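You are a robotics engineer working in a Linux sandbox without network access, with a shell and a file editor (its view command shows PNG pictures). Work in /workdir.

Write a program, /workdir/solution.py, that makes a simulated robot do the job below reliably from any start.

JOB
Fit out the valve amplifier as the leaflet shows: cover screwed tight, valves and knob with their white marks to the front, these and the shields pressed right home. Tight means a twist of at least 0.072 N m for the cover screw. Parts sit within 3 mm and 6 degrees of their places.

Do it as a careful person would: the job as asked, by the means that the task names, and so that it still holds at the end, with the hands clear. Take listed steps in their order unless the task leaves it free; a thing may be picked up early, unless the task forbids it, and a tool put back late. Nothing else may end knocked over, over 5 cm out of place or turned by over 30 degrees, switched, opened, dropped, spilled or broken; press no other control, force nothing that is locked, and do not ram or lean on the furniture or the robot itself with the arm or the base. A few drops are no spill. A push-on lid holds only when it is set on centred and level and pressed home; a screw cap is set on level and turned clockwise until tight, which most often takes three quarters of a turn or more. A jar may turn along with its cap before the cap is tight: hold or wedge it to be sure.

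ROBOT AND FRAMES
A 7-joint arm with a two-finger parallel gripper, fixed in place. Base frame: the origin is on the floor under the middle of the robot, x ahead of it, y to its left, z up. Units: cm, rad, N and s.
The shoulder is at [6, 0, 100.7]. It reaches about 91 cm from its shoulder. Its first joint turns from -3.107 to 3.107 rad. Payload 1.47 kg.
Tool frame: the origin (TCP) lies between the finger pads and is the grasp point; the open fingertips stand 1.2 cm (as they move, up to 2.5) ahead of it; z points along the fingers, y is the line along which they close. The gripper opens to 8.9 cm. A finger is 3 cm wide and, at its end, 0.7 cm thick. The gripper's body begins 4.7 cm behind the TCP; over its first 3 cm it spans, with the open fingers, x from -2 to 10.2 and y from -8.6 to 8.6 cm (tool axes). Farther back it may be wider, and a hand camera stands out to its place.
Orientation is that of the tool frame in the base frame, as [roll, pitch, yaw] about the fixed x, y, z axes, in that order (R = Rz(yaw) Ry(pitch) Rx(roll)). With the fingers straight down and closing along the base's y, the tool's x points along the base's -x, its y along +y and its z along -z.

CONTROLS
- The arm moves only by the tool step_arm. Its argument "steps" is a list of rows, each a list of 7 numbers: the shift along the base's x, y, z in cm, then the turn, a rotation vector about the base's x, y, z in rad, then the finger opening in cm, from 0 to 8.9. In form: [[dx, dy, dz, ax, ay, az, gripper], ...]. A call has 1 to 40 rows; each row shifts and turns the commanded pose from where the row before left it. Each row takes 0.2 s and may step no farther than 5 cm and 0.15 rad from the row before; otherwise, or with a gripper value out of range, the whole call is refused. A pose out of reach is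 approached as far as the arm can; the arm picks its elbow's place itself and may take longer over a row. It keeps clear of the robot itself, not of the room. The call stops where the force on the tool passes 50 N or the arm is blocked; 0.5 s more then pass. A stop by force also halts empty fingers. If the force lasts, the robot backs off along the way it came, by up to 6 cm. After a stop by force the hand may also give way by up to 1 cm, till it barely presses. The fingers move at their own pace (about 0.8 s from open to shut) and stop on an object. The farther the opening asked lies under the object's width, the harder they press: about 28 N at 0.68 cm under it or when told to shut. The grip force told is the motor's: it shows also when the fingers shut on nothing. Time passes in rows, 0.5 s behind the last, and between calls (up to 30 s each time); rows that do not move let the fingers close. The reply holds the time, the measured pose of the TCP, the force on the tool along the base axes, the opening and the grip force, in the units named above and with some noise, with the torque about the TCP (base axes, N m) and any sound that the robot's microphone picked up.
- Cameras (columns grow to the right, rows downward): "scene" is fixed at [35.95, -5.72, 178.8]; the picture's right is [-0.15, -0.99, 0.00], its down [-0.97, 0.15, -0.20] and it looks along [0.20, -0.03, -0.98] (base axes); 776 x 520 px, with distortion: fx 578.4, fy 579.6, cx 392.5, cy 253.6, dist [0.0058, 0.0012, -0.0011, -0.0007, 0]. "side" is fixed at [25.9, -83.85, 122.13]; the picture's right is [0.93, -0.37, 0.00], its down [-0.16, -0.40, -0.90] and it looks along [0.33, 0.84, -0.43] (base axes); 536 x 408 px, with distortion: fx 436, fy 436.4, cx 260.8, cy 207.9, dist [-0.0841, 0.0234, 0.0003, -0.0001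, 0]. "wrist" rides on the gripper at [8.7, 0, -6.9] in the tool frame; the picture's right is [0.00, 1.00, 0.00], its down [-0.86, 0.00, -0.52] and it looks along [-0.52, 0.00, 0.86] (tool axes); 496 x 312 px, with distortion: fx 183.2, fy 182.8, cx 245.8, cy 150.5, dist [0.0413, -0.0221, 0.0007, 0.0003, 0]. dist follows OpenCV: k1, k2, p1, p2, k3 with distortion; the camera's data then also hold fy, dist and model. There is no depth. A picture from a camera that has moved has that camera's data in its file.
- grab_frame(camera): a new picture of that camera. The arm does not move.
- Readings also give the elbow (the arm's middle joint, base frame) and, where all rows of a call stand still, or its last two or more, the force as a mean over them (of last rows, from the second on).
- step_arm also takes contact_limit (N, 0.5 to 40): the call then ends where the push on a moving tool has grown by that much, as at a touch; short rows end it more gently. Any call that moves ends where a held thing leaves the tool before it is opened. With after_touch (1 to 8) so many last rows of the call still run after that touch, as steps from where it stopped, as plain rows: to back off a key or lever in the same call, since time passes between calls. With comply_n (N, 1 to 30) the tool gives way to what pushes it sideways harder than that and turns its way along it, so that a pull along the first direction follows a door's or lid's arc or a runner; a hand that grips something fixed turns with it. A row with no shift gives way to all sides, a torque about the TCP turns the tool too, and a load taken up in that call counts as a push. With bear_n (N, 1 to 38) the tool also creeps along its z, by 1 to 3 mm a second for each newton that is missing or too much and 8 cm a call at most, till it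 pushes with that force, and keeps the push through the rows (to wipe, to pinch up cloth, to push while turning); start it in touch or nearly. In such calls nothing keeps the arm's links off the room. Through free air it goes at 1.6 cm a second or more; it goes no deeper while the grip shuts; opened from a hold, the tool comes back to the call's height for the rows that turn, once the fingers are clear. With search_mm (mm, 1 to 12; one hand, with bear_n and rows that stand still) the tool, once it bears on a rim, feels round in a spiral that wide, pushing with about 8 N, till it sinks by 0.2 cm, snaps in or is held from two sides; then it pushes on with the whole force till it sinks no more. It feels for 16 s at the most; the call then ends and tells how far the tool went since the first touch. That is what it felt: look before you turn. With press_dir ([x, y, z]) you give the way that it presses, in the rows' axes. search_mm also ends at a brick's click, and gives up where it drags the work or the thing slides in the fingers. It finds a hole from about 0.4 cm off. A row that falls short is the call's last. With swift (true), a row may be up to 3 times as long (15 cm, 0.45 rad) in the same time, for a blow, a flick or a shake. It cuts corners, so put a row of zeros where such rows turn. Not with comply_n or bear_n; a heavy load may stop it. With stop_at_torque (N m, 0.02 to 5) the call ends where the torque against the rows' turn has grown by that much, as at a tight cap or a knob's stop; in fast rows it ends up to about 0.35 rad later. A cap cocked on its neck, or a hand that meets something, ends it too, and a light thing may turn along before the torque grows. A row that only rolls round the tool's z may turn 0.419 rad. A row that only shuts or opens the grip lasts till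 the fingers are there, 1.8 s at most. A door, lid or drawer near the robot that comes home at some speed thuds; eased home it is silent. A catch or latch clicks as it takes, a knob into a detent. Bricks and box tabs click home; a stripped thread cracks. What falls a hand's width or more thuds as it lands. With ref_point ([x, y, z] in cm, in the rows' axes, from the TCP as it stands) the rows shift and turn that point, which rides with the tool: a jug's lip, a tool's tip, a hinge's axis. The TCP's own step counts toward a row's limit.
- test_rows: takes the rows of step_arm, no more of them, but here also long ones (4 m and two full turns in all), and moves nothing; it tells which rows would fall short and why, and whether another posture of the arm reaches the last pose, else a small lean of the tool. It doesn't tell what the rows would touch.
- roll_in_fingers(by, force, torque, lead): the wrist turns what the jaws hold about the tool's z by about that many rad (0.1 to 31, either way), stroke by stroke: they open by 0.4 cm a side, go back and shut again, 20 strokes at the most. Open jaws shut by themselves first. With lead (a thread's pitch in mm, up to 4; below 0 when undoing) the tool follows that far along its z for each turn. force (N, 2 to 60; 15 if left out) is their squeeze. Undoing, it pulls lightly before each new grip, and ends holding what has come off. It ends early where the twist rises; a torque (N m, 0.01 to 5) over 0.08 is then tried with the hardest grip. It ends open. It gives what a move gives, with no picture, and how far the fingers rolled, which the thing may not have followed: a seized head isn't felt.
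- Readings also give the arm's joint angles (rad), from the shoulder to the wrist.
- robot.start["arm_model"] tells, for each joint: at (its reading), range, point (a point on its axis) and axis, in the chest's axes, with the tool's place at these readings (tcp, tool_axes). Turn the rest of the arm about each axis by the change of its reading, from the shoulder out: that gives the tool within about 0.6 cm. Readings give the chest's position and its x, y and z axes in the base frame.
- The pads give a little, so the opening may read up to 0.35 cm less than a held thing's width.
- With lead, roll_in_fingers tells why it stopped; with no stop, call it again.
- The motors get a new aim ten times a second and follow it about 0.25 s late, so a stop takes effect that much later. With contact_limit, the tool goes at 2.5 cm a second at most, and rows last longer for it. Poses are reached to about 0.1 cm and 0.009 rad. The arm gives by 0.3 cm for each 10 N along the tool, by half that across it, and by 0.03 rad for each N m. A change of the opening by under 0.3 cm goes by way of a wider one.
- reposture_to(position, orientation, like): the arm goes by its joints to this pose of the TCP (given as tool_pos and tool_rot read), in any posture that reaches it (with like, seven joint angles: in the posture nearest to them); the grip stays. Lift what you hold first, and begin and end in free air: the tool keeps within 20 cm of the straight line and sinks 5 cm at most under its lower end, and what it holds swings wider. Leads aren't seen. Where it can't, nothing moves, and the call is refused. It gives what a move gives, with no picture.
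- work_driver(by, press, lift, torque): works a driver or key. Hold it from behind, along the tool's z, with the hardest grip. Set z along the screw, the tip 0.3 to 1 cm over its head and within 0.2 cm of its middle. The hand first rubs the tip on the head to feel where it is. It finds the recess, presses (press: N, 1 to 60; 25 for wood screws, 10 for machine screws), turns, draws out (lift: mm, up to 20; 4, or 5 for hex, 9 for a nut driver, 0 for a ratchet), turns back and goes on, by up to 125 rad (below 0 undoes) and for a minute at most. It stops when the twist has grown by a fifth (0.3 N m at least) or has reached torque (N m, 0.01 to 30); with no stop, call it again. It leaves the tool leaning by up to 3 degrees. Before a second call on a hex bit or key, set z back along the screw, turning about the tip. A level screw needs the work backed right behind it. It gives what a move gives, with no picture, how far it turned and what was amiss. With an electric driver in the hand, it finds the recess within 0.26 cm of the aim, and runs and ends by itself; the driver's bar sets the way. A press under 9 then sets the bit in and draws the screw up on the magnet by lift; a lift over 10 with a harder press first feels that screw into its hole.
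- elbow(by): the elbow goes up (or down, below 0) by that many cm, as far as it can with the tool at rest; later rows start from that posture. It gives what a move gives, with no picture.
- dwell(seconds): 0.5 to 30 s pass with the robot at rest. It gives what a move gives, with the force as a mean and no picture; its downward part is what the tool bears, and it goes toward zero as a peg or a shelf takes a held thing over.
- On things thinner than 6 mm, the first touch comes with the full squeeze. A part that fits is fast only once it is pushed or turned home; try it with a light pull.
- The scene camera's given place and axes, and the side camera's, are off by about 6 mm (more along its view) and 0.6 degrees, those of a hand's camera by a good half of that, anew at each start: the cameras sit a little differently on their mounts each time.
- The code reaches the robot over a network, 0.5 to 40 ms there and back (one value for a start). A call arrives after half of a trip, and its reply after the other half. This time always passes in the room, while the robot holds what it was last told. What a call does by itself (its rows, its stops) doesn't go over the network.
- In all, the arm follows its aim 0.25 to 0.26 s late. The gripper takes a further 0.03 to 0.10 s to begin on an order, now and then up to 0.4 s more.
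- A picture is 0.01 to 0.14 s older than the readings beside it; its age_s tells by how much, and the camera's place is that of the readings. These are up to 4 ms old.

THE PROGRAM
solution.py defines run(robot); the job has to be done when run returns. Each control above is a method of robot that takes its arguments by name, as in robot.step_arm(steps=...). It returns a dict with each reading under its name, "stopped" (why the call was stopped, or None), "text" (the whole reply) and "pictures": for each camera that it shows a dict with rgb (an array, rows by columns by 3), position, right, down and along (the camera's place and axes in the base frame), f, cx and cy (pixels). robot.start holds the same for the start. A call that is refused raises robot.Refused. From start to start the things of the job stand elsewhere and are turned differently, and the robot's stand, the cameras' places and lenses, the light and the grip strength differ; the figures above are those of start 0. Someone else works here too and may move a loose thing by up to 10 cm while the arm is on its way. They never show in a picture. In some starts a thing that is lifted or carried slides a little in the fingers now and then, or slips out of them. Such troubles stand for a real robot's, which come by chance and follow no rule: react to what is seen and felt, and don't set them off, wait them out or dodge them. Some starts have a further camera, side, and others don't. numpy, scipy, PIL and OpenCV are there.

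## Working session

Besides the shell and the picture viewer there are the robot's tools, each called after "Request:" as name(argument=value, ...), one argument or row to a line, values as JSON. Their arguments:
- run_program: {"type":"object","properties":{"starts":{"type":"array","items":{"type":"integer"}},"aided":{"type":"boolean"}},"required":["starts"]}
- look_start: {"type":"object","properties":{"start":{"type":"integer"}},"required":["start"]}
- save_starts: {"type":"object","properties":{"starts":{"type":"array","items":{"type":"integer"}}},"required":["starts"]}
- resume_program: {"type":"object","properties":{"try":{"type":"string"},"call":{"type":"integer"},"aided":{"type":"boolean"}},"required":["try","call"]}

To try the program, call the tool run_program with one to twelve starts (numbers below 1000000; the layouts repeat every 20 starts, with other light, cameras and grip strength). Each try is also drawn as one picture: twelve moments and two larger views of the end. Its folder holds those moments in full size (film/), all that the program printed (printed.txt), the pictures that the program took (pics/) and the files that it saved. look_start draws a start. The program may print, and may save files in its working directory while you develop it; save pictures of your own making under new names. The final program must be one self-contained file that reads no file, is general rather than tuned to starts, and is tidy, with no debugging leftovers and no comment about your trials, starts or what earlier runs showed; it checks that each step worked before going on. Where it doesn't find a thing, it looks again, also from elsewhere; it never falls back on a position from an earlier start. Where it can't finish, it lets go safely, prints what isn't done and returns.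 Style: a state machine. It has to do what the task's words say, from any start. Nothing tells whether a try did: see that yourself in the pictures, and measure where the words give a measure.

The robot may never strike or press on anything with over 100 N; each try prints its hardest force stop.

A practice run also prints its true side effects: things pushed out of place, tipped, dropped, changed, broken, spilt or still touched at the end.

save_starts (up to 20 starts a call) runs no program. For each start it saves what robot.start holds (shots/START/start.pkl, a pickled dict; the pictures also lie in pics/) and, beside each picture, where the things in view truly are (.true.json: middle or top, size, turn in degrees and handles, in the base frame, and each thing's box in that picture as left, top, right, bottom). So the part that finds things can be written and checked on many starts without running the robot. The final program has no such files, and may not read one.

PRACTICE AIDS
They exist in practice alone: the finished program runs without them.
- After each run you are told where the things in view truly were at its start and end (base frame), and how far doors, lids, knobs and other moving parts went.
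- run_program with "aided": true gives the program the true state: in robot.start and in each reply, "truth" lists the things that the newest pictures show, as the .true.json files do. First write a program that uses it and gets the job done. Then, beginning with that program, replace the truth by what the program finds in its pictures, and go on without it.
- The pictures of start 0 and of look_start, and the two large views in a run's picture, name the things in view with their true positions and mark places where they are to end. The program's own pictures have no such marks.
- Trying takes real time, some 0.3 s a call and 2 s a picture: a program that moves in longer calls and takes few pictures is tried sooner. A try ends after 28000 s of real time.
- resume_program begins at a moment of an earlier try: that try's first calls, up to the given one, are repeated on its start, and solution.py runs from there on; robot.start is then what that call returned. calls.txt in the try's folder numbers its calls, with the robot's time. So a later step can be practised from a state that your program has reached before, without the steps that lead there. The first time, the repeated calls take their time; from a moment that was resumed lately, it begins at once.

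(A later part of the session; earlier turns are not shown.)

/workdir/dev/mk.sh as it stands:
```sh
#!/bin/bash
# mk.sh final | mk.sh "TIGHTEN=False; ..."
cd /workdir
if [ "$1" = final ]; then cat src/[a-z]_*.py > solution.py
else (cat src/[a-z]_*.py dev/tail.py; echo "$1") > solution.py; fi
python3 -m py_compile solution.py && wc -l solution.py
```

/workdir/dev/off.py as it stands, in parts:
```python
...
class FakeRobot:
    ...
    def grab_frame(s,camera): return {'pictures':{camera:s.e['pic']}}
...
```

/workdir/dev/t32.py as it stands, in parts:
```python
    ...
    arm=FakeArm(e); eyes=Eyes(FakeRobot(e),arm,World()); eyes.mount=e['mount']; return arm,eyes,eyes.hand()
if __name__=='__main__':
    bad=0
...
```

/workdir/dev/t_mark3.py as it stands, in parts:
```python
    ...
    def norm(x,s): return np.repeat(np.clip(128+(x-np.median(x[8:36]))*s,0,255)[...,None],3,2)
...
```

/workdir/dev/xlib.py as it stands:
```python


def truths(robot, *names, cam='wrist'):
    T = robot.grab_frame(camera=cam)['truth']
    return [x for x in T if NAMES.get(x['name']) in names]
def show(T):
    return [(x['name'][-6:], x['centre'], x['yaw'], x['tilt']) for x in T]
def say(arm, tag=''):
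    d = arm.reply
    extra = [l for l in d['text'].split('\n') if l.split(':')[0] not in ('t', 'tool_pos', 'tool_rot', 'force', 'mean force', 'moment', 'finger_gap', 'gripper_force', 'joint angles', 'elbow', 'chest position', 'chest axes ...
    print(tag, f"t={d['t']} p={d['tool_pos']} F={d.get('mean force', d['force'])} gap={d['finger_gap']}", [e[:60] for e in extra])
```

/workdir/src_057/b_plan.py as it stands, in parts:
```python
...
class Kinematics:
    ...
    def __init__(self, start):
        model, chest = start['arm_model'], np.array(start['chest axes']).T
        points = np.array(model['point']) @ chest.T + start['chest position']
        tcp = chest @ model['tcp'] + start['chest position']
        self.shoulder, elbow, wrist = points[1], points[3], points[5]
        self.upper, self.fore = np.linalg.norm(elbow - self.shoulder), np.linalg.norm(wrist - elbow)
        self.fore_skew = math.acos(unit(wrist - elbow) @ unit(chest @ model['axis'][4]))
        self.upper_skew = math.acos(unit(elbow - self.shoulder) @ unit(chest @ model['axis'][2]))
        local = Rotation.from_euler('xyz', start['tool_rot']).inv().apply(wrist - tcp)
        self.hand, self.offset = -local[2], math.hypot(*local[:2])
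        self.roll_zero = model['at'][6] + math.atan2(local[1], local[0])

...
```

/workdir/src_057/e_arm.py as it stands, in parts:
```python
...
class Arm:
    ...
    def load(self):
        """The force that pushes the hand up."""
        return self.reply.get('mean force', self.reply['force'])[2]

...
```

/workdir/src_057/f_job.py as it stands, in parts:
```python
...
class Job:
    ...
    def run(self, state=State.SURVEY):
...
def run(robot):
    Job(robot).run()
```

View /workdir/runs/057_start1012/film.png

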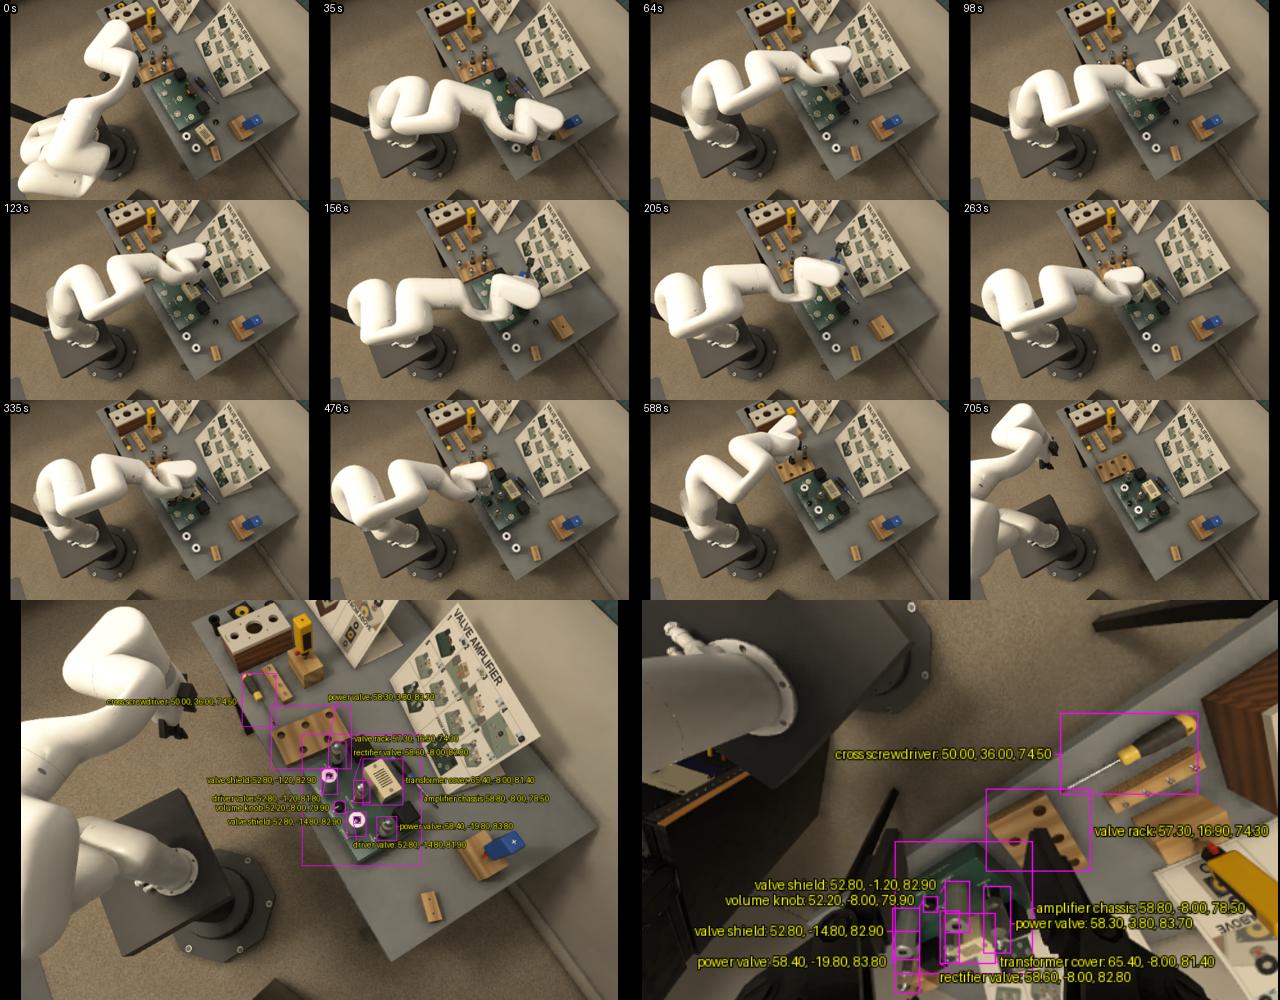

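```bash
cd /workdir; cat > dev/t37.py <<'E'
# t37.py RUN x y z [first frac]: crops of a point from the wrist pictures of an un-aided run
import sys,glob,json,cv2,numpy as np
def crops(run,pt,n=6,h=3.0,lo=0.55,hi=1.0):
    out=[]; fs=sorted(glob.glob(f'runs/{run}/pics/*wrist.json'))
    for f in fs[int(lo*len(fs)):int(hi*len(fs))]:
        d=json.load(open(f)); A=np.array([d['right'],d['down'],d['along']]); l=A@(np.array(pt)-d['position'])
        if l[2]<3: continue
        x,y=l[:2]/l[2]; r2=x*x+y*y; g=1+r2*(d['dist'][0]+d['dist'][1]*r2); u,v=x*g*d['f']+d['cx'],y*g*d['fy']+d['cy']
        if r2<1.2 and 20<u<476 and 20<v<230: out.append((np.linalg.norm(l),f,u,v,h*d['f']/l[2]))
    ims=[]
    for dist,f,u,v,s in sorted(out)[:n]:
        im=cv2.getRectSubPix(cv2.imread(f[:-5]+'.png'),(int(2*s),int(2*s)),(u,v)); im=cv2.resize(im,(200,200),interpolation=cv2.INTER_CUBIC)
        cv2.putText(im,run[-4:]+' '+f.split('/')[-1][:3],(2,12),0,0.4,(0,255,255)); ims.append(im)
    return np.hstack(ims+[np.zeros((200,200,3),np.uint8)]*(n-len(ims)))
if __name__=='__main__':
    rows=[crops('057_start1012',(65.4,-8,84),h=6.5),crops('057_start1017',(70.4,-3,84),h=6.5),crops('057_start1019',(55.4,2,84),h=6.5),crops('057_start1010',(70.4,-8,84),h=6.5)]
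    cv2.imwrite('v/a.png',np.vstack(rows))
E
python3 dev/t37.py; grep -c . runs/057_start1014/calls.txt; sed -n 40,150p runs/057_start1014/calls.txt | awk '{printf "%s:%s:%s ", $1,$2,substr($4,1,1)}'
```

```text
486
40:80.5:s 41:81.6:s 42:81.6:g 43:83.0:s 44:88.5:s 45:88.5:g 46:90.0:s 47:90.8:s 48:93.9:s 49:96.4:s 50:99.3:s 51:100.6:s 52:100.6:g 53:102.5:s 54:102.5:g 55:103.8:s 56:104.5:s 57:105.2:s 58:106.0:s 59:107.8:s 60:109.7:s 61:111.6:s 62:114.1:s 63:117.0:s 64:118.4:s 65:118.4:g 66:121.8:s 67:121.8:g 68:123.6:s 69:124.3:s 70:125.0:s 71:125.8:s 72:126.5:s 73:128.5:s 74:130.4:s 75:132.9:s 76:134.2:s 77:135.4:s 78:135.4:g 79:136.4:r 80:137.4:r 81:140.4:s 82:140.4:g 83:144.0:s 84:144.0:g 85:144.7:s 86:147.7:s 87:148.4:s 88:149.5:s 89:149.5:g 90:150.9:s 91:157.8:s 92:157.8:g 93:159.1:s 94:159.8:s 95:162.7:s 96:165.2:s 97:166.2:s 98:167.3:s 99:167.3:g 100:169.8:s 101:169.8:g 102:172.8:s 103:172.8:g 104:173.6:s 105:178.1:s 106:178.8:s 107:179.9:s 108:179.9:g 109:183.5:s 110:186.6:s 111:186.6:g 112:187.8:s 113:189.1:s 114:190.0:s 115:190.7:s 116:192.6:s 117:193.7:s 118:194.9:s 119:196.0:s 120:197.1:s 121:202.6:s 122:208.1:s 123:210.3:s 124:211.8:s 125:213.3:s 126:213.3:g 127:214.5:s 128:216.0:s 129:216.7:s 130:217.4:s 131:219.2:s 132:220.3:s 133:221.4:s 134:222.6:s 135:228.1:s 136:233.6:s 137:235.9:s 138:237.4:s 139:240.8:s 140:240.9:g 141:242.6:s 142:243.7:s 143:244.4:s 144:245.2:s 145:247.1:s 146:256.1:s 147:257.2:s 148:259.1:s 149:260.1:r 150:262.2:s 
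```

View /workdir/v/a.png

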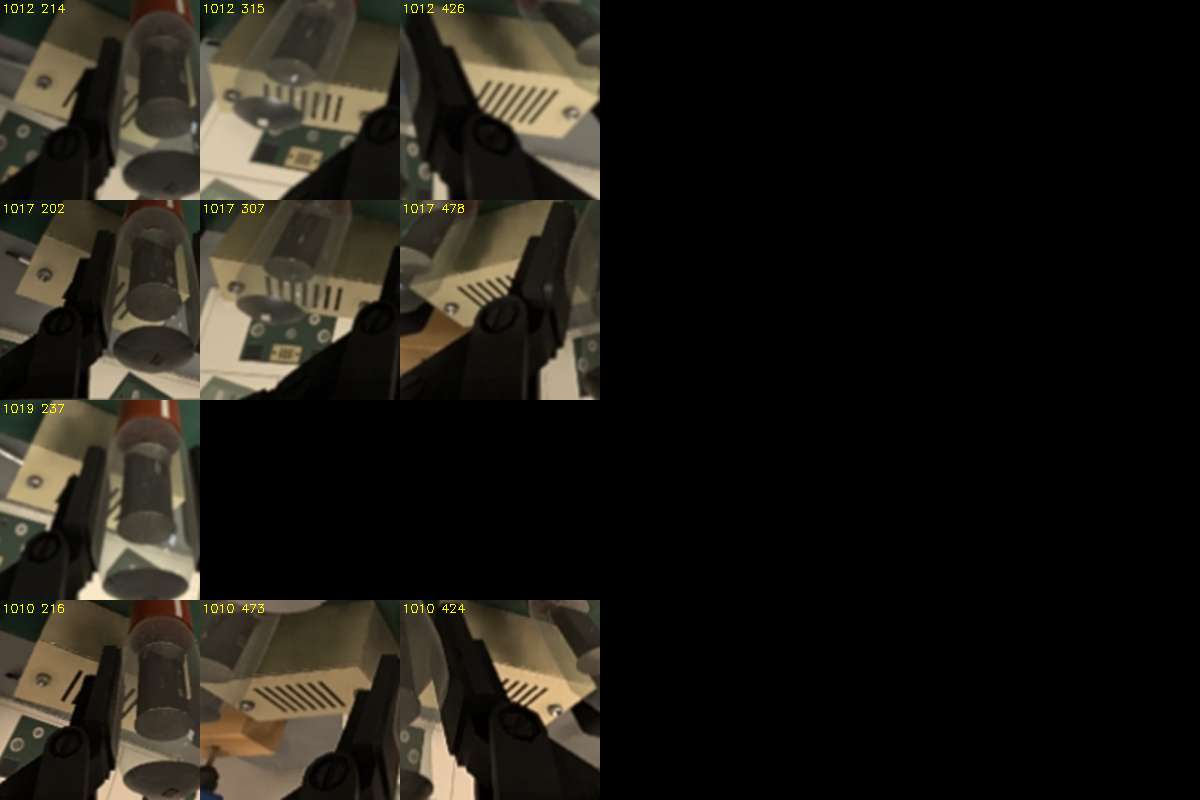

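```bash
cd /workdir; cat dev/tail.py; cat dev/rs.py; cat dev/mx.sh; dev/mk.sh "VERBOSE=False; ONLY=('cover','screw'); PEEK=False"
```

```text
# ---- development wrapper
import pickle, time, traceback
np.set_printoptions(precision=2, suppress=True, linewidth=220)
NAMES = {'amplifier chassis': 'chassis', 'transformer cover': 'cover', 'cover screw': 'screw', 'volume knob': 'knob', 'rectifier valve': 'rectifier', 'driver valve': 'driver', 'power valve': 'power', 'valve shield': 'shield', 'valve rack': 'rack', 'cover screw block': 'block', 'blue screwdriver block': 'stand', 'electric cross screwdriver': 'tool'}
PLAIN = ('t', 'tool_pos', 'tool_rot', 'force', 'mean force', 'moment', 'finger_gap', 'gripper_force', 'joint angles', 'elbow', 'chest position', 'chest axes', "joints allow a turn about the tool's z of")
class Spy:
    def __init__(s, robot):
        s.r, s.start, s.Refused, s.log, s.job, s.state, s.truth, s.n = robot, robot.start, robot.Refused, [], None, '', [], 0
    def __getattr__(s, name):
        def call(**kw):
            d = getattr(s.r, name)(**kw); s.n += 1; j = s.job
            if name == 'grab_frame':
                s.truth = d.get('truth', [])
                s.log.append(dict(n=s.n, state=s.state, step=(j.action, j.place.name) if j.steps else None, nsteps=len(j.steps), cam=kw['camera'], pic=d['pictures'][kw['camera']], truth=s.truth,
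                                  reply={k: v for k, v in j.arm.reply.items() if k not in ('pictures', 'truth', 'arm_model')}, mount=j.eyes.mount.copy(), holding=j.holding, yaw=j.yaw, opening=j.arm.opening, snapped=j.arm.snapped,
                                  hold=j.hold and vars(j.hold).copy(), part=j.part and vars(j.part).copy(), chassis=j.world.chassis and vars(j.world.chassis).copy(), bias=j.bias and [vars(b).copy() for b in j.bias], visited=list(j.world.visited),
                                  loose=[vars(t).copy() for t in j.world.loose], emptied=set(j.world.emptied), fitted=[p.name for p in j.world.fitted], corr=j.eyes.first and (j.eyes.first.place, j.eyes.first.axes), lost=j.lost, troubles=j.troubles, spot=vars(s).get('spot')))
            else:
                extra = [l for l in d['text'].split('\n') if l.split(':')[0] not in PLAIN and 'so far' not in l]
                feel = not (j.hold and j.hold.kind in FALLEN) and s.state in ('feel_in', 'press_in', 'press_top', 'drive', 'put_back', 'set_down', 'turn_knob') and j.steps and ('contact_limit' in kw or 'bear_n' in kw or 'mean force' in d and len(kw['steps']) == 3)
                if feel:
                    print(f"      #{s.n} foot", np.array(d['tool_pos']) + Rotation.from_euler('xyz', d['tool_rot']).apply(j.hold.foot) - j.site, 'bear' if 'bear_n' in kw else 'line' if 'contact_limit' in kw else 'nudge', d.get('mean force', d['force']), f"Mz={d['moment'][2]} gap={d['finger_gap']}", [e[:40] for e in extra] or '')
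                elif extra or VERBOSE:
                    print(f"      #{s.n} {name} { {k: v for k, v in kw.items() if k not in ('steps', 'press_dir', 'like', 'position', 'orientation')} } t={d['t']} p={d['tool_pos']} F={d.get('mean force', d['force'])} gap={d['finger_gap']} gf={d['gripper_force']}", [e[:90] for e in extra])
            return d
        return call
    def true(s, kind, near):
        best = None
        for x in s.truth:
            if NAMES.get(x['name']) == kind:
                h = {'chassis': 11.0, 'tool': 30.6}.get(kind, KINDS[kind].height)
                t = Thing(kind, np.array([*x['centre'][:2], x['centre'][2] - h / 2]), wrap(math.radians(x['yaw'] + {'chassis': 90, 'knob': -90}.get(kind, 0))), x['tilt'])
                if best is None or math.dist(t.foot, near) < math.dist(best.foot, near): best = t
        return best
    def cmp(s, tag, t):
        g = s.true(t.kind, t.foot)
        e = wrap(t.yaw - g.yaw) if g else 0
        if t.kind in ('cover', 'block', 'stand'): e = wrap(2 * e) / 2
        if t.kind == 'tool': e = wrap(4 * e) / 4
        if t.kind in ('screw', 'shield'): e = 0
        print(f'   {tag} {t.kind} {t.foot} s={t.score:.2f}', f'err {t.foot - g.foot} yaw {math.degrees(e):.1f} tilt {g.score}' if g else 'no truth')
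FOUND = [None]
_find = Hunt.find
def _spy_find(*a, **k):
    FOUND[0] = _find(*a, **k); return FOUND[0]
Hunt.find = _spy_find
class DevJob(Job):
    pass
def traced(name):
    def state(self):
        spy = self.robot; spy.state = name; t0 = time.process_time()
        if name != 'next': print(f"#{spy.n} t={self.arm.reply['t']} {name} {self.place.name if self.steps else ''}")
        place = self.place if self.steps else None
        if name == 'inspect': spy.spot = (spy.n, *self.spots[0]); FOUND[:] = [None]
        try: out = getattr(Job, name)(self)
        finally:
            if name == 'inspect' and FOUND[0] is not None:
                f = FOUND[0]; c = f.foot + UP * KINDS[f.kind].height / 2
                x = min((x for x in spy.truth if NAMES.get(x['name']) == place.kind), key=lambda x: math.dist(x['centre'], c), default=None)
                print(f'  INSPECT spot {spy.spot[1]} {spy.spot[2]} -> {f.kind} {f.foot} yaw {math.degrees(f.yaw):.0f} s={f.score:.1f}', x and f"err {c - x['centre']} tilt {x['tilt']} yaw {x['yaw']}", f'cpu {time.process_time() - t0:.1f}')
        if name == 'seek': print('  SEEK lost', self.lost, 'spots', [p for p, _ in self.spots], 'true', [x['centre'] for x in spy.truth if NAMES.get(x['name']) == place.kind])
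        if name == 'inspect' and out is State.GRASP: print(f'   hold {self.hold.foot} lean {math.degrees(self.hold.lean):.1f} spin {math.degrees(self.hold.spin):.1f}')
        if name == 'calibrate': print('   mount', np.round(self.eyes.mount, 3).tolist()); spy.cmp('', self.world.chassis)
        if name in ('survey', 'calibrate', 'sweep'): print('   ', [(t.kind, np.round(t.foot[:2], 1).tolist(), round(t.score, 2)) for t in self.world.loose])
        if name in ('locate', 'approach'): spy.cmp('', self.part)
        if name in ('locate', 'grasp', 'carry'): print(f'   hold {self.hold.foot} lean {math.degrees(self.hold.lean):.1f} spin {math.degrees(self.hold.spin):.1f}')
        if name == 'carry':
            A = self.arm.axes @ self.hold.axes(); h = {'tool': 30.6}.get(self.hold.kind, KINDS[self.hold.kind].height) / 2
            spy.cmp('in hand', Thing(self.hold.kind, self.arm.at(self.hold.foot) + h * (A[:, 2] - UP), math.atan2(A[1, 0], A[0, 0])))
            spy.cmp('fit', self.eyes.fit_chassis(self.picture, self.world.chassis))
        if name == 'check':
            if PEEK and spy.log[-1]['state'] != 'check': self.eyes.hand()
            if spy.log[-1]['state'] == 'check': spy.cmp('RESULT', self.world.at_home(place))
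            if place.kind == 'screw': spy.cmp('RESULT', self.world.at_home(PLACES[0]))
        return out
    return state
for _s in State:
    if _s is not State.DONE: setattr(DevJob, _s.name.lower(), traced(_s.name.lower()))
VERBOSE = False; ONLY = None; RESUME = None; FIRST = 'NEXT'; PEEK = True; experiment = None
def make_job(robot):
    spy = Spy(robot)
    if not RESUME:
        spy.job = job = DevJob(spy); return spy, job
    import base64, zlib
    st, e = pickle.loads(zlib.decompress(base64.b64decode(RESUME)))
    spy.start = st; spy.job = job = DevJob(spy); spy.n = e['n']
    job.arm.note(robot.start if 'tool_pos' in robot.start else robot.dwell(seconds=0.5)); job.arm.opening = e['opening']; job.arm.snapped = e['snapped']
    w = job.world; w.chassis = Thing(**e['chassis']); w.loose = [Thing(**t) for t in e['loose']]; w.emptied = e['emptied']; w.visited = e['visited']
    w.fitted = [p for p in PLACES if p.name in e['fitted']]; job.eyes.mount = e['mount']; job.eyes.first = e['corr'] and Picture(e['first'], e['first']['position']); job.eyes.first.place, job.eyes.first.axes = e['corr']; job.lost = e['lost']; job.troubles = e['troubles']; job.calibrated = True
    job.holding = e['holding']; job.hold = e['hold'] and Hold(**e['hold']); job.part = e['part'] and Thing(**e['part']); job.yaw = e.get('yaw', 0.0)
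    job.bias = e['bias'] and [Hold(**b) for b in e['bias']]
    job.steps = job.steps[[(a, p.name) for a, p in job.steps].index(e['step']):]
    return spy, job
def run(robot):
    import sys
    out = sys.stdout; sys.stdout = open('trace.txt', 'w')
    spy, job = make_job(robot)
    job.steps = [s for s in job.steps if ONLY is None or s[1].kind in ONLY]
    try:
        if experiment: experiment(spy, job)
        else: job.run(State[FIRST]) if RESUME else job.run()
    except Exception: traceback.print_exc(file=sys.stdout)
    sys.stdout.close(); sys.stdout = out
    lines = open('trace.txt').read().splitlines()
    for l in [l for l in lines if l and l[0] not in ' #'][-(40 if experiment else 6):]: print(l[:200 if experiment else 120])
    pickle.dump(dict(log=spy.log, start={k: v for k, v in spy.start.items()}), open('log.pkl', 'wb'))
# rs.py RUN CALL "opts" [experiment.py] : dev build that resumes with the job's state as it was at that picture
import sys, pickle, base64, glob, zlib
run, call, opts = sys.argv[1], int(sys.argv[2]), sys.argv[3]
D = pickle.load(open(f'/workdir/runs/{run}/log.pkl', 'rb'))
e = max((e for e in D['log'] if e['n'] <= call), key=lambda e: e['n'])
e = {k: v for k, v in e.items() if k not in ('pic', 'truth', 'reply')}
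e['first'] = next(x['pic'] for x in D['log'] if x['cam'] == 'scene')
st = dict(D['start']); st.pop('truth', None); st['pictures'] = {c: {k: v for k, v in p.items() if k != 'rgb'} for c, p in st['pictures'].items()}
print(e['n'], e['state'], e['step'])
src = ''.join(open(p).read() for p in sorted(glob.glob('/workdir/src/[a-z]_*.py'))) + open('/workdir/dev/tail.py').read()
src += f"RESUME = {base64.b64encode(zlib.compress(pickle.dumps((st, e))))!r}\n{opts}\n"
if len(sys.argv) > 4: src += open('/workdir/dev/xlib.py').read() + open(sys.argv[4]).read()
compile(src, 'solution.py', 'exec'); open('/workdir/solution.py', 'w').write(src)
#!/bin/bash
# mx.sh "opts" experiment.py
cd /workdir; (cat src/[a-z]_*.py dev/tail.py; echo "$1"; cat dev/xlib.py $2) > solution.py; python3 -m py_compile solution.py && wc -l solution.py
2479 solution.py
```

Request:
run_program(
  starts=[1014,1019],
  aided=true,
)

```text
start 1014: the program ran to its end; ended at 149 s after 101 calls; force stops 0; side effects: none; picture: runs/058_start1014/film.png
truly, at the start (base frame, cm): amplifier chassis middle [53.8, -8.0, 78.5], turned -90.0 degrees; transformer cover middle [55.4, -37.5, 75.6], turned -77.0 degrees; cover screw middle [63.7, -37.9, 75.6], turned -177.0 degrees; cover screw middle [63.9, -41.5, 75.6], turned -177.0 degrees; volume knob middle [55.0, -27.9, 73.9], turned 160.0 degrees; rectifier valve middle [67.0, 13.3, 79.5], turned -151.0 degrees; driver valve middle [55.8, 21.8, 78.6], turned 149.0 degrees; driver valve middle [59.0, 14.2, 78.6], turned -136.0 degrees; power valve middle [63.8, 20.9, 80.4], turned 134.0 degrees; power valve middle [71.7, 20.1, 80.4], turned -171.0 degrees; valve shield middle [47.3, -27.4, 77.1], turned 180.0 degrees; valve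 shield middle [47.6, -40.1, 77.1], turned 172.0 degrees; electric cross screwdriver middle [62.7, 38.5, 88.9], turned -90.0 degrees; valve rack middle [63.4, 17.4, 74.3], turned -96.0 degrees; way bar (green end pushed in: it drives in; red: o middle [62.2, 38.5, 83.8], slid to 0.5 (shut -0.5, open 0.5); cross screwdriver middle [45.0, 36.0, 74.5], turned -90.0 degrees
truly, at the end (base frame, cm): amplifier chassis middle [53.8, -8.0, 78.5], turned -90.0 degrees; transformer cover middle [60.5, -8.0, 81.4], turned -90.0 degrees; cover screw middle [60.4, -11.9, 83.9], turned -127.0 degrees; cover screw middle [60.4, -4.1, 83.9], turned -141.0 degrees; volume knob middle [55.0, -27.9, 73.9], turned 160.0 degrees; rectifier valve middle [67.0, 13.3, 79.5], turned -151.0 degrees; driver valve middle [55.8, 21.8, 78.6], turned 149.0 degrees; driver valve middle [59.0, 14.2, 78.6], turned -136.0 degrees; power valve middle [63.8, 20.9, 80.4], turned 134.0 degrees; power valve middle [71.7, 20.1, 80.4], turned -171.0 degrees; valve shield middle [47.3, -27.4, 77.1], turned 180.0 degrees; valve shield middle [47.6, -40.1, 77.1], turned 172.0 degrees; cross screwdriver middle [45.0, 36.0, 74.5], turned -90.0 degrees; woofer screw middle [52.3, 33.1, 75.6], turned 180.0 degrees; woofer screw middle [52.3, 36.7, 75.6], turned 180.0 degrees; electric cross screwdriver middle [62.7, 38.5, 88.9], turned -90.0 degrees
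truly, parts that move: way bar (green end pushed in: it drives in; red: o slides from -5 (shut) to 5 (open) mm: 5 at the start, 5 to 5 on the way, 5 at the end; electric cross screwdriver shaft turns from 0 (shut) to 360 (open) degrees: -0 at the start, -0 to -0 on the way, -0 at the end
The amplifier is fitted out.

start 1019: the program ran to its end; ended at 151 s after 96 calls; force stops 0; side effects: none; picture: runs/058_start1019/film.png
truly, at the start (base frame, cm): amplifier chassis middle [48.8, 2.0, 78.5], turned -90.0 degrees; transformer cover middle [50.3, -21.5, 75.6], turned -99.0 degrees; cover screw middle [57.7, -27.5, 75.6], turned -180.0 degrees; cover screw middle [57.7, -31.1, 75.6], turned -180.0 degrees; volume knob middle [57.6, -19.9, 73.9], turned -49.0 degrees; rectifier valve middle [55.1, 23.9, 79.5], turned -142.0 degrees; driver valve middle [42.8, 30.5, 78.6], turned 158.0 degrees; driver valve middle [47.2, 23.5, 78.6], turned -127.0 degrees; power valve middle [50.8, 30.9, 80.4], turned 143.0 degrees; power valve middle [58.8, 31.2, 80.4], turned -162.0 degrees; valve shield middle [40.9, -20.1, 77.1], turned 160.0 degrees; valve shield middle [42.7, -31.2, 77.1], turned 63.0 degrees; cross screwdriver middle [68.6, 1.2, 74.5], turned -103.0 degrees; valve rack middle [51.0, 27.3, 74.3], turned -87.0 degrees; electric cross screwdriver middle [68.6, -21.5, 88.9], turned -53.0 degrees; way bar (green end pushed in: it drives in; red: o middle [68.2, -21.8, 83.8], slid to 0.5 (shut -0.5, open 0.5)
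truly, at the end (base frame, cm): amplifier chassis middle [48.8, 2.0, 78.5], turned -90.0 degrees; transformer cover middle [55.3, 2.0, 81.4], turned 90.0 degrees; volume knob middle [57.6, -19.9, 73.9], turned -49.0 degrees; rectifier valve middle [55.1, 23.9, 79.5], turned -142.0 degrees; driver valve middle [42.8, 30.5, 78.6], turned 158.0 degrees; driver valve middle [47.2, 23.5, 78.6], turned -127.0 degrees; power valve middle [50.8, 30.9, 80.4], turned 143.0 degrees; power valve middle [58.8, 31.2, 80.4], turned -162.0 degrees; valve shield middle [40.9, -20.1, 77.1], turned 160.0 degrees; valve shield middle [42.7, -31.2, 77.1], turned 63.0 degrees; valve rack middle [51.0, 27.3, 74.3], turned -87.0 degrees; electric cross screwdriver middle [68.6, -21.5, 88.9], turned -53.0 degrees; cross screwdriver middle [68.6, 1.2, 74.5], turned -103.0 degrees; way bar (green end pushed in: it drives in; red: o middle [68.2, -21.8, 83.8], slid to 0.5 (shut -0.5, open 0.5)
truly, parts that move: way bar (green end pushed in: it drives in; red: o slides from -5 (shut) to 5 (open) mm: 5 at the start, 5 to 5 on the way, 5 at the end; electric cross screwdriver shaft turns from 0 (shut) to 360 (open) degrees: -0 at the start, -0 to -0 on the way, -0 at the end
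The amplifier is fitted out.
```

```bash
cd /workdir; for s in 1014 1019; do grep -A14 -E "feel_in" runs/058_start$s/trace.txt | grep -vE "locate|approach|^--" | cut -c1-170; done; for r in runs/0*/trace.txt; do grep -H "does not drop" $r; done | sort | uniq -c
```

```text
#58 t=93.4 feel_in right screw
      #59 foot [ 0.08 -0.06  5.56] line [1.3, -0.2, -0.4] Mz=-0.05 gap=0.87 
      #65 foot [0.06 0.02 5.18] line [0.1, 0.0, 0.6] Mz=0.0 gap=0.87 ['stopped in row 5: the force on the tool ']
      #70 foot [-0.17 -0.01  4.84] line [-1.0, 0.8, 1.0] Mz=0.02 gap=0.87 ['stopped in row 8: the force on the tool ']
      #71 foot [-0.16  0.06  4.1 ] bear [-1.89, 0.75, 1.05] Mz=0.05 gap=0.87 
#71 t=107.5 release right screw
#73 t=109.8 check right screw
   RESULT screw [ 60.43 -11.93  82.87] s=0.00 err [ 0.03 -0.03 -0.03] yaw 0.0 tilt 0
   RESULT cover [60.43 -8.03 78.77] s=0.00 err [-0.07 -0.03 -0.03] yaw -0.1 tilt 0
    screw [ 63.99 -41.49  74.57] s=0.78 err [ 0.09  0.01 -0.03] yaw 0.0 tilt 0
   hold [-0.88  0.    3.99] lean 7.0 spin -50.0
    screw [ 63.98 -41.48  74.57] s=0.75 err [ 0.08  0.02 -0.03] yaw 0.0 tilt 0
#80 t=116.7 grasp left screw
#88 t=130.3 feel_in left screw
      #89 foot [ 0.07 -0.01  5.67] line [0.8, -0.2, -0.2] Mz=-0.02 gap=0.89 
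      #93 foot [-0.    0.02  4.83] line [-1.1, 0.0, -0.6] Mz=-0.02 gap=0.89 ['stopped in row 8: the force on the tool ']
      #94 foot [-0.04  0.03  4.08] bear [-1.86, 0.29, 1.6] Mz=0.01 gap=0.89 
#94 t=138.7 release left screw
#96 t=140.9 check left screw
   RESULT screw [60.44 -4.13 82.87] s=0.00 err [ 0.04 -0.03 -0.03] yaw 0.0 tilt 0
   RESULT cover [60.43 -8.03 78.77] s=0.00 err [-0.07 -0.03 -0.03] yaw -0.1 tilt 0
#97 t=140.9 finish 
The amplifier is fitted out.
#58 t=100.2 feel_in right screw
      #59 foot [0.01 0.   5.64] line [0.7, -1.2, -0.1] Mz=0.01 gap=0.85 
      #62 foot [-0.04 -0.03  5.2 ] line [0.0, 0.1, 0.9] Mz=0.0 gap=0.85 ['stopped in row 5: the force on the tool ']
      #66 foot [ 0.14 -0.    5.2 ] line [-0.2, -0.3, 0.8] Mz=-0.02 gap=0.85 ['stopped in row 6: the force on the tool ']
      #69 foot [-0.18 -0.04  4.09] line [1.1, -0.9, 0.1] Mz=-0.02 gap=0.85 ['stopped in row 14: the force on the tool']
#69 t=113.7 release right screw
#71 t=115.6 check right screw
   RESULT screw [55.38 -1.88 82.9 ] s=0.00 err [-0.02  0.02  0.  ] yaw 0.0 tilt 0
   RESULT cover [55.37  2.02 78.8 ] s=0.00 err [0.07 0.02 0.  ] yaw 0.1 tilt 0
    screw [ 57.57 -27.49  74.6 ] s=0.61 err [-0.13  0.01  0.  ] yaw 0.0 tilt 0
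   hold [0. 0. 4.] lean 0.0 spin -60.0
    screw [ 57.59 -27.45  74.6 ] s=0.68 err [-0.11  0.05  0.  ] yaw 0.0 tilt 0
#76 t=121.5 grasp left screw
#84 t=134.8 feel_in left screw
      #85 foot [-0.09  0.02  5.65] line [-0.5, -0.5, -0.3] Mz=-0.01 gap=0.88 
      #88 foot [-0.03 -0.04  5.21] line [-0.4, -0.3, 0.3] Mz=-0.02 gap=0.88 ['stopped in row 5: the force on the tool ']
      #91 foot [-0.13 -0.03  4.12] line [0.2, -0.7, 0.9] Mz=-0.04 gap=0.88 ['stopped in row 15: the force on the tool']
#91 t=144.6 release left screw
#93 t=146.4 check left screw
   RESULT screw [55.36  5.92 82.9 ] s=0.00 err [-0.04  0.02  0.  ] yaw 0.0 tilt 0
   RESULT cover [55.37  2.02 78.8 ] s=0.00 err [0.07 0.02 0.  ] yaw 0.1 tilt 0
#94 t=146.4 finish 
The amplifier is fitted out.
```

```bash
cd /workdir; cat > solution.py <<'E'
def run(robot):
    s=robot.start
    print(s['tool_pos'],s['tool_rot'],s['force'],s['finger_gap'],s['stopped'])
    d=robot.grab_frame(camera='wrist')
    print([(x['name'],x['centre'],x['tilt']) for x in d.get('truth',[]) if 'cover' in x['name']])
E
```

```text
(no output)
```

Request:
resume_program(
  try="057_start1014",
  call=50,
  aided=true,
)

```text
start 1014: the program ran to its end; ended at 99 s after 1 calls; force stops 0; side effects: triode screw is still touched; picture: runs/059_start1014/film.png
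truly, at the start (base frame, cm): amplifier chassis middle [53.8, -8.0, 78.5], turned -90.0 degrees; transformer cover middle [55.4, -37.5, 75.6], turned -77.0 degrees; cover screw middle [63.7, -37.9, 75.6], turned -177.0 degrees; cover screw middle [63.9, -41.5, 75.6], turned -177.0 degrees; volume knob middle [55.0, -27.9, 73.9], turned 160.0 degrees; rectifier valve middle [67.0, 13.3, 79.5], turned -151.0 degrees; driver valve middle [55.8, 21.8, 78.6], turned 149.0 degrees; driver valve middle [59.0, 14.2, 78.6], turned -136.0 degrees; power valve middle [63.8, 20.9, 80.4], turned 134.0 degrees; power valve middle [71.7, 20.1, 80.4], turned -171.0 degrees; valve shield middle [47.3, -27.4, 77.1], turned 180.0 degrees; valve shield middle [47.6, -40.1, 77.1], turned 172.0 degrees; electric cross screwdriver middle [62.7, 38.5, 88.9], turned -90.0 degrees; valve rack middle [63.4, 17.4, 74.3], turned -96.0 degrees; way bar (green end pushed in: it drives in; red: o middle [62.2, 38.5, 83.8], slid to 0.5 (shut -0.5, open 0.5); cross screwdriver middle [45.0, 36.0, 74.5], turned -90.0 degrees
truly, at the end (base frame, cm): amplifier chassis middle [53.8, -8.0, 78.5], turned -90.0 degrees; transformer cover middle [60.4, -8.1, 81.4], turned -90.0 degrees; cover screw middle [60.4, -12.1, 87.1], turned -125.0 degrees; cover screw middle [64.0, -41.7, 75.6], turned -178.0 degrees; volume knob middle [55.0, -27.9, 73.9], turned 160.0 degrees; rectifier valve middle [67.0, 13.3, 79.5], turned -151.0 degrees; driver valve middle [55.8, 21.8, 78.6], turned 149.0 degrees; driver valve middle [59.0, 14.2, 78.6], turned -136.0 degrees; power valve middle [63.8, 20.9, 80.4], turned 134.0 degrees; power valve middle [71.7, 20.1, 80.4], turned -171.0 degrees; valve shield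 middle [47.3, -27.4, 77.1], turned 180.0 degrees; valve shield middle [47.6, -40.1, 77.1], turned 172.0 degrees; cross screwdriver middle [69.5, -16.3, 74.5], turned -104.0 degrees; electric cross screwdriver middle [75.0, -34.8, 88.9], turned -76.0 degrees; way bar (green end pushed in: it drives in; red: o middle [74.6, -34.9, 83.8], slid to 0.5 (shut -0.5, open 0.5); electric cross screwdriver shaft middle [75.1, -34.8, 78.5], turned to -0.0 degrees (shut 0.0, open 360.0)
truly, parts that move: way bar (green end pushed in: it drives in; red: o slides from -5 (shut) to 5 (open) mm: 5 at the start, 5 to 5 on the way, 5 at the end; electric cross screwdriver shaft turns from 0 (shut) to 360 (open) degrees: -0 at the start, -0 to -0 on the way, -0 at the end
[60.33, -12.03, 89.8] [3.141, 0.0, -0.26] [-0.2, 0.0, 0.4] 0.9 None
[('transformer cover', [60.4, -8.1, 81.4], 0), ('cover screw', [60.4, -12.1, 87.1], 2), ('cover screw', [64.0, -41.7, 75.6], 0)]
```

Request:
resume_program(
  try="057_start1014",
  call=63,
  aided=true,
)

```text
start 1014: the program ran to its end; ended at 117 s after 1 calls; force stops 0; side effects: triode screw is still touched; picture: runs/060_start1014/film.png
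truly, at the start (base frame, cm): amplifier chassis middle [53.8, -8.0, 78.5], turned -90.0 degrees; transformer cover middle [55.4, -37.5, 75.6], turned -77.0 degrees; cover screw middle [63.7, -37.9, 75.6], turned -177.0 degrees; cover screw middle [63.9, -41.5, 75.6], turned -177.0 degrees; volume knob middle [55.0, -27.9, 73.9], turned 160.0 degrees; rectifier valve middle [67.0, 13.3, 79.5], turned -151.0 degrees; driver valve middle [55.8, 21.8, 78.6], turned 149.0 degrees; driver valve middle [59.0, 14.2, 78.6], turned -136.0 degrees; power valve middle [63.8, 20.9, 80.4], turned 134.0 degrees; power valve middle [71.7, 20.1, 80.4], turned -171.0 degrees; valve shield middle [47.3, -27.4, 77.1], turned 180.0 degrees; valve shield middle [47.6, -40.1, 77.1], turned 172.0 degrees; electric cross screwdriver middle [62.7, 38.5, 88.9], turned -90.0 degrees; valve rack middle [63.4, 17.4, 74.3], turned -96.0 degrees; way bar (green end pushed in: it drives in; red: o middle [62.2, 38.5, 83.8], slid to 0.5 (shut -0.5, open 0.5); cross screwdriver middle [45.0, 36.0, 74.5], turned -90.0 degrees
truly, at the end (base frame, cm): amplifier chassis middle [53.8, -8.0, 78.5], turned -90.0 degrees; transformer cover middle [60.4, -8.1, 81.4], turned -90.0 degrees; cover screw middle [60.4, -12.0, 87.0], turned -140.0 degrees; cover screw middle [64.0, -41.7, 75.6], turned -178.0 degrees; volume knob middle [55.0, -27.9, 73.9], turned 160.0 degrees; rectifier valve middle [67.0, 13.3, 79.5], turned -151.0 degrees; driver valve middle [55.8, 21.8, 78.6], turned 149.0 degrees; driver valve middle [59.0, 14.2, 78.6], turned -136.0 degrees; power valve middle [63.8, 20.9, 80.4], turned 134.0 degrees; power valve middle [71.7, 20.1, 80.4], turned -171.0 degrees; valve shield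 middle [47.3, -27.4, 77.1], turned 180.0 degrees; valve shield middle [47.6, -40.1, 77.1], turned 172.0 degrees; cross screwdriver middle [69.5, -16.3, 74.5], turned -104.0 degrees; electric cross screwdriver middle [75.0, -34.8, 88.9], turned -76.0 degrees; way bar (green end pushed in: it drives in; red: o middle [74.6, -34.9, 83.8], slid to 0.5 (shut -0.5, open 0.5); electric cross screwdriver shaft middle [75.1, -34.8, 78.5], turned to -0.0 degrees (shut 0.0, open 360.0)
truly, parts that move: way bar (green end pushed in: it drives in; red: o slides from -5 (shut) to 5 (open) mm: 5 at the start, 5 to 5 on the way, 5 at the end; electric cross screwdriver shaft turns from 0 (shut) to 360 (open) degrees: -0 at the start, -0 to -0 on the way, -0 at the end
[60.3, -11.96, 89.77] [-3.137, -0.002, -0.529] [-0.2, 0.0, 0.4] 0.9 None
[('transformer cover', [60.4, -8.1, 81.4], 0), ('cover screw', [60.4, -12.0, 87.0], 1), ('cover screw', [64.0, -41.7, 75.6], 0)]
```

Request:
resume_program(
  try="057_start1014",
  call=49,
  aided=true,
)

```text
start 1014: the program ran to its end; ended at 96 s after 1 calls; force stops 0; side effects: triode screw is still touched; picture: runs/061_start1014/film.png
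truly, at the start (base frame, cm): amplifier chassis middle [53.8, -8.0, 78.5], turned -90.0 degrees; transformer cover middle [55.4, -37.5, 75.6], turned -77.0 degrees; cover screw middle [63.7, -37.9, 75.6], turned -177.0 degrees; cover screw middle [63.9, -41.5, 75.6], turned -177.0 degrees; volume knob middle [55.0, -27.9, 73.9], turned 160.0 degrees; rectifier valve middle [67.0, 13.3, 79.5], turned -151.0 degrees; driver valve middle [55.8, 21.8, 78.6], turned 149.0 degrees; driver valve middle [59.0, 14.2, 78.6], turned -136.0 degrees; power valve middle [63.8, 20.9, 80.4], turned 134.0 degrees; power valve middle [71.7, 20.1, 80.4], turned -171.0 degrees; valve shield middle [47.3, -27.4, 77.1], turned 180.0 degrees; valve shield middle [47.6, -40.1, 77.1], turned 172.0 degrees; electric cross screwdriver middle [62.7, 38.5, 88.9], turned -90.0 degrees; valve rack middle [63.4, 17.4, 74.3], turned -96.0 degrees; way bar (green end pushed in: it drives in; red: o middle [62.2, 38.5, 83.8], slid to 0.5 (shut -0.5, open 0.5); cross screwdriver middle [45.0, 36.0, 74.5], turned -90.0 degrees
truly, at the end (base frame, cm): amplifier chassis middle [53.8, -8.0, 78.5], turned -90.0 degrees; transformer cover middle [60.4, -8.1, 81.4], turned -90.0 degrees; cover screw middle [60.4, -11.9, 83.9], turned -126.0 degrees; cover screw middle [64.0, -41.7, 75.6], turned -178.0 degrees; volume knob middle [55.0, -27.9, 73.9], turned 160.0 degrees; rectifier valve middle [67.0, 13.3, 79.5], turned -151.0 degrees; driver valve middle [55.8, 21.8, 78.6], turned 149.0 degrees; driver valve middle [59.0, 14.2, 78.6], turned -136.0 degrees; power valve middle [63.8, 20.9, 80.4], turned 134.0 degrees; power valve middle [71.7, 20.1, 80.4], turned -171.0 degrees; valve shield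 middle [47.3, -27.4, 77.1], turned 180.0 degrees; valve shield middle [47.6, -40.1, 77.1], turned 172.0 degrees; cross screwdriver middle [69.5, -16.3, 74.5], turned -104.0 degrees; way bar (green end pushed in: it drives in; red: o middle [74.6, -34.9, 83.8], slid to 0.5 (shut -0.5, open 0.5); electric cross screwdriver middle [75.0, -34.8, 88.9], turned -76.0 degrees; electric cross screwdriver shaft middle [75.1, -34.8, 78.5], turned to -0.0 degrees (shut 0.0, open 360.0)
truly, parts that move: way bar (green end pushed in: it drives in; red: o slides from -5 (shut) to 5 (open) mm: 5 at the start, 5 to 5 on the way, 5 at the end; electric cross screwdriver shaft turns from 0 (shut) to 360 (open) degrees: -0 at the start, -0 to -0 on the way, -0 at the end
[60.28, -11.9, 86.61] [3.141, 0.0, -0.26] [-3.2, 2.9, 3.9] 0.91 None
[('transformer cover', [60.4, -8.1, 81.4], 0), ('cover screw', [60.4, -11.9, 83.9], 0), ('cover screw', [64.0, -41.7, 75.6], 0)]
```

```bash
cd /workdir; exec 2>&1; for r in runs/*; do if ! grep -q "^def experiment" $r/solution.py; then f=$r/trace.txt; [ -f $f ] || f=$r/printed.txt; grep -H "not in the fingers" $f; fi; done | sed 's/runs\///; s/\/[a-z.]*:/ /' | sort | uniq -c; ls -la /tmp/screws.pkl; for r in runs/*; do grep -q "^def experiment" $r/solution.py || echo $r; done | wc -l
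```

```text
      1 025_start5 carry: the knob is not in the fingers
      1 035_start3 recover: the cover is not in the fingers
      1 035_start3 recover: the shield is not in the fingers
      1 035_start8 grasp: the knob is not in the fingers
      1 036_start12 recover: the cover is not in the fingers
      1 036_start12 recover: the knob is not in the fingers
      1 036_start7 recover: the shield is not in the fingers
      1 038_start100 recover: the cover is not in the fingers
      1 038_start100 recover: the screw is not in the fingers
      1 038_start108 recover: the cover is not in the fingers
      1 038_start3 recover: the shield is not in the fingers
      1 039_start140 grasp: the knob is not in the fingers
      1 039_start150 recover: the shield is not in the fingers
      1 041_start212 recover: the knob is not in the fingers
      1 041_start215 grasp: the cover is not in the fingers
      1 041_start216 grasp: the cover is not in the fingers
      1 041_start216 recover: the cover is not in the fingers
      1 041_start218 recover: the screw is not in the fingers
      1 041_start222 recover: the shield is not in the fingers
      2 047_start150 carry: the shield is not in the fingers
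      1 047_start150 tumble: the lying shield is not in the fingers
      1 047_start212 carry: the cover is not in the fingers
      1 047_start212 carry: the knob is not in the fingers
      1 047_start222 carry: the cover is not in the fingers
      1 047_start222 carry: the knob is not in the fingers
      1 047_start3 carry: the screw is not in the fingers
      8 047_start3 grasp: the lying screw is not in the fingers
      1 047_start3 tumble: the lying screw is not in the fingers
      1 051_start1000 grasp: the power is not in the fingers
      1 051_start1002 grasp: the knob is not in the fingers
      1 051_start1005 grasp: the knob is not in the fingers
      1 051_start1006 carry: the knob is not in the fingers
      1 051_start1006 grasp: the knob is not in the fingers
      1 052_start1000 carry: the screw is not in the fingers
      3 052_start1000 grasp: the lying screw is not in the fingers
      1 052_start1005 grasp: the cover is not in the fingers
-rw-r--r-- 1 agent agent 93862353 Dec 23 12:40 /tmp/screws.pkl
152
```

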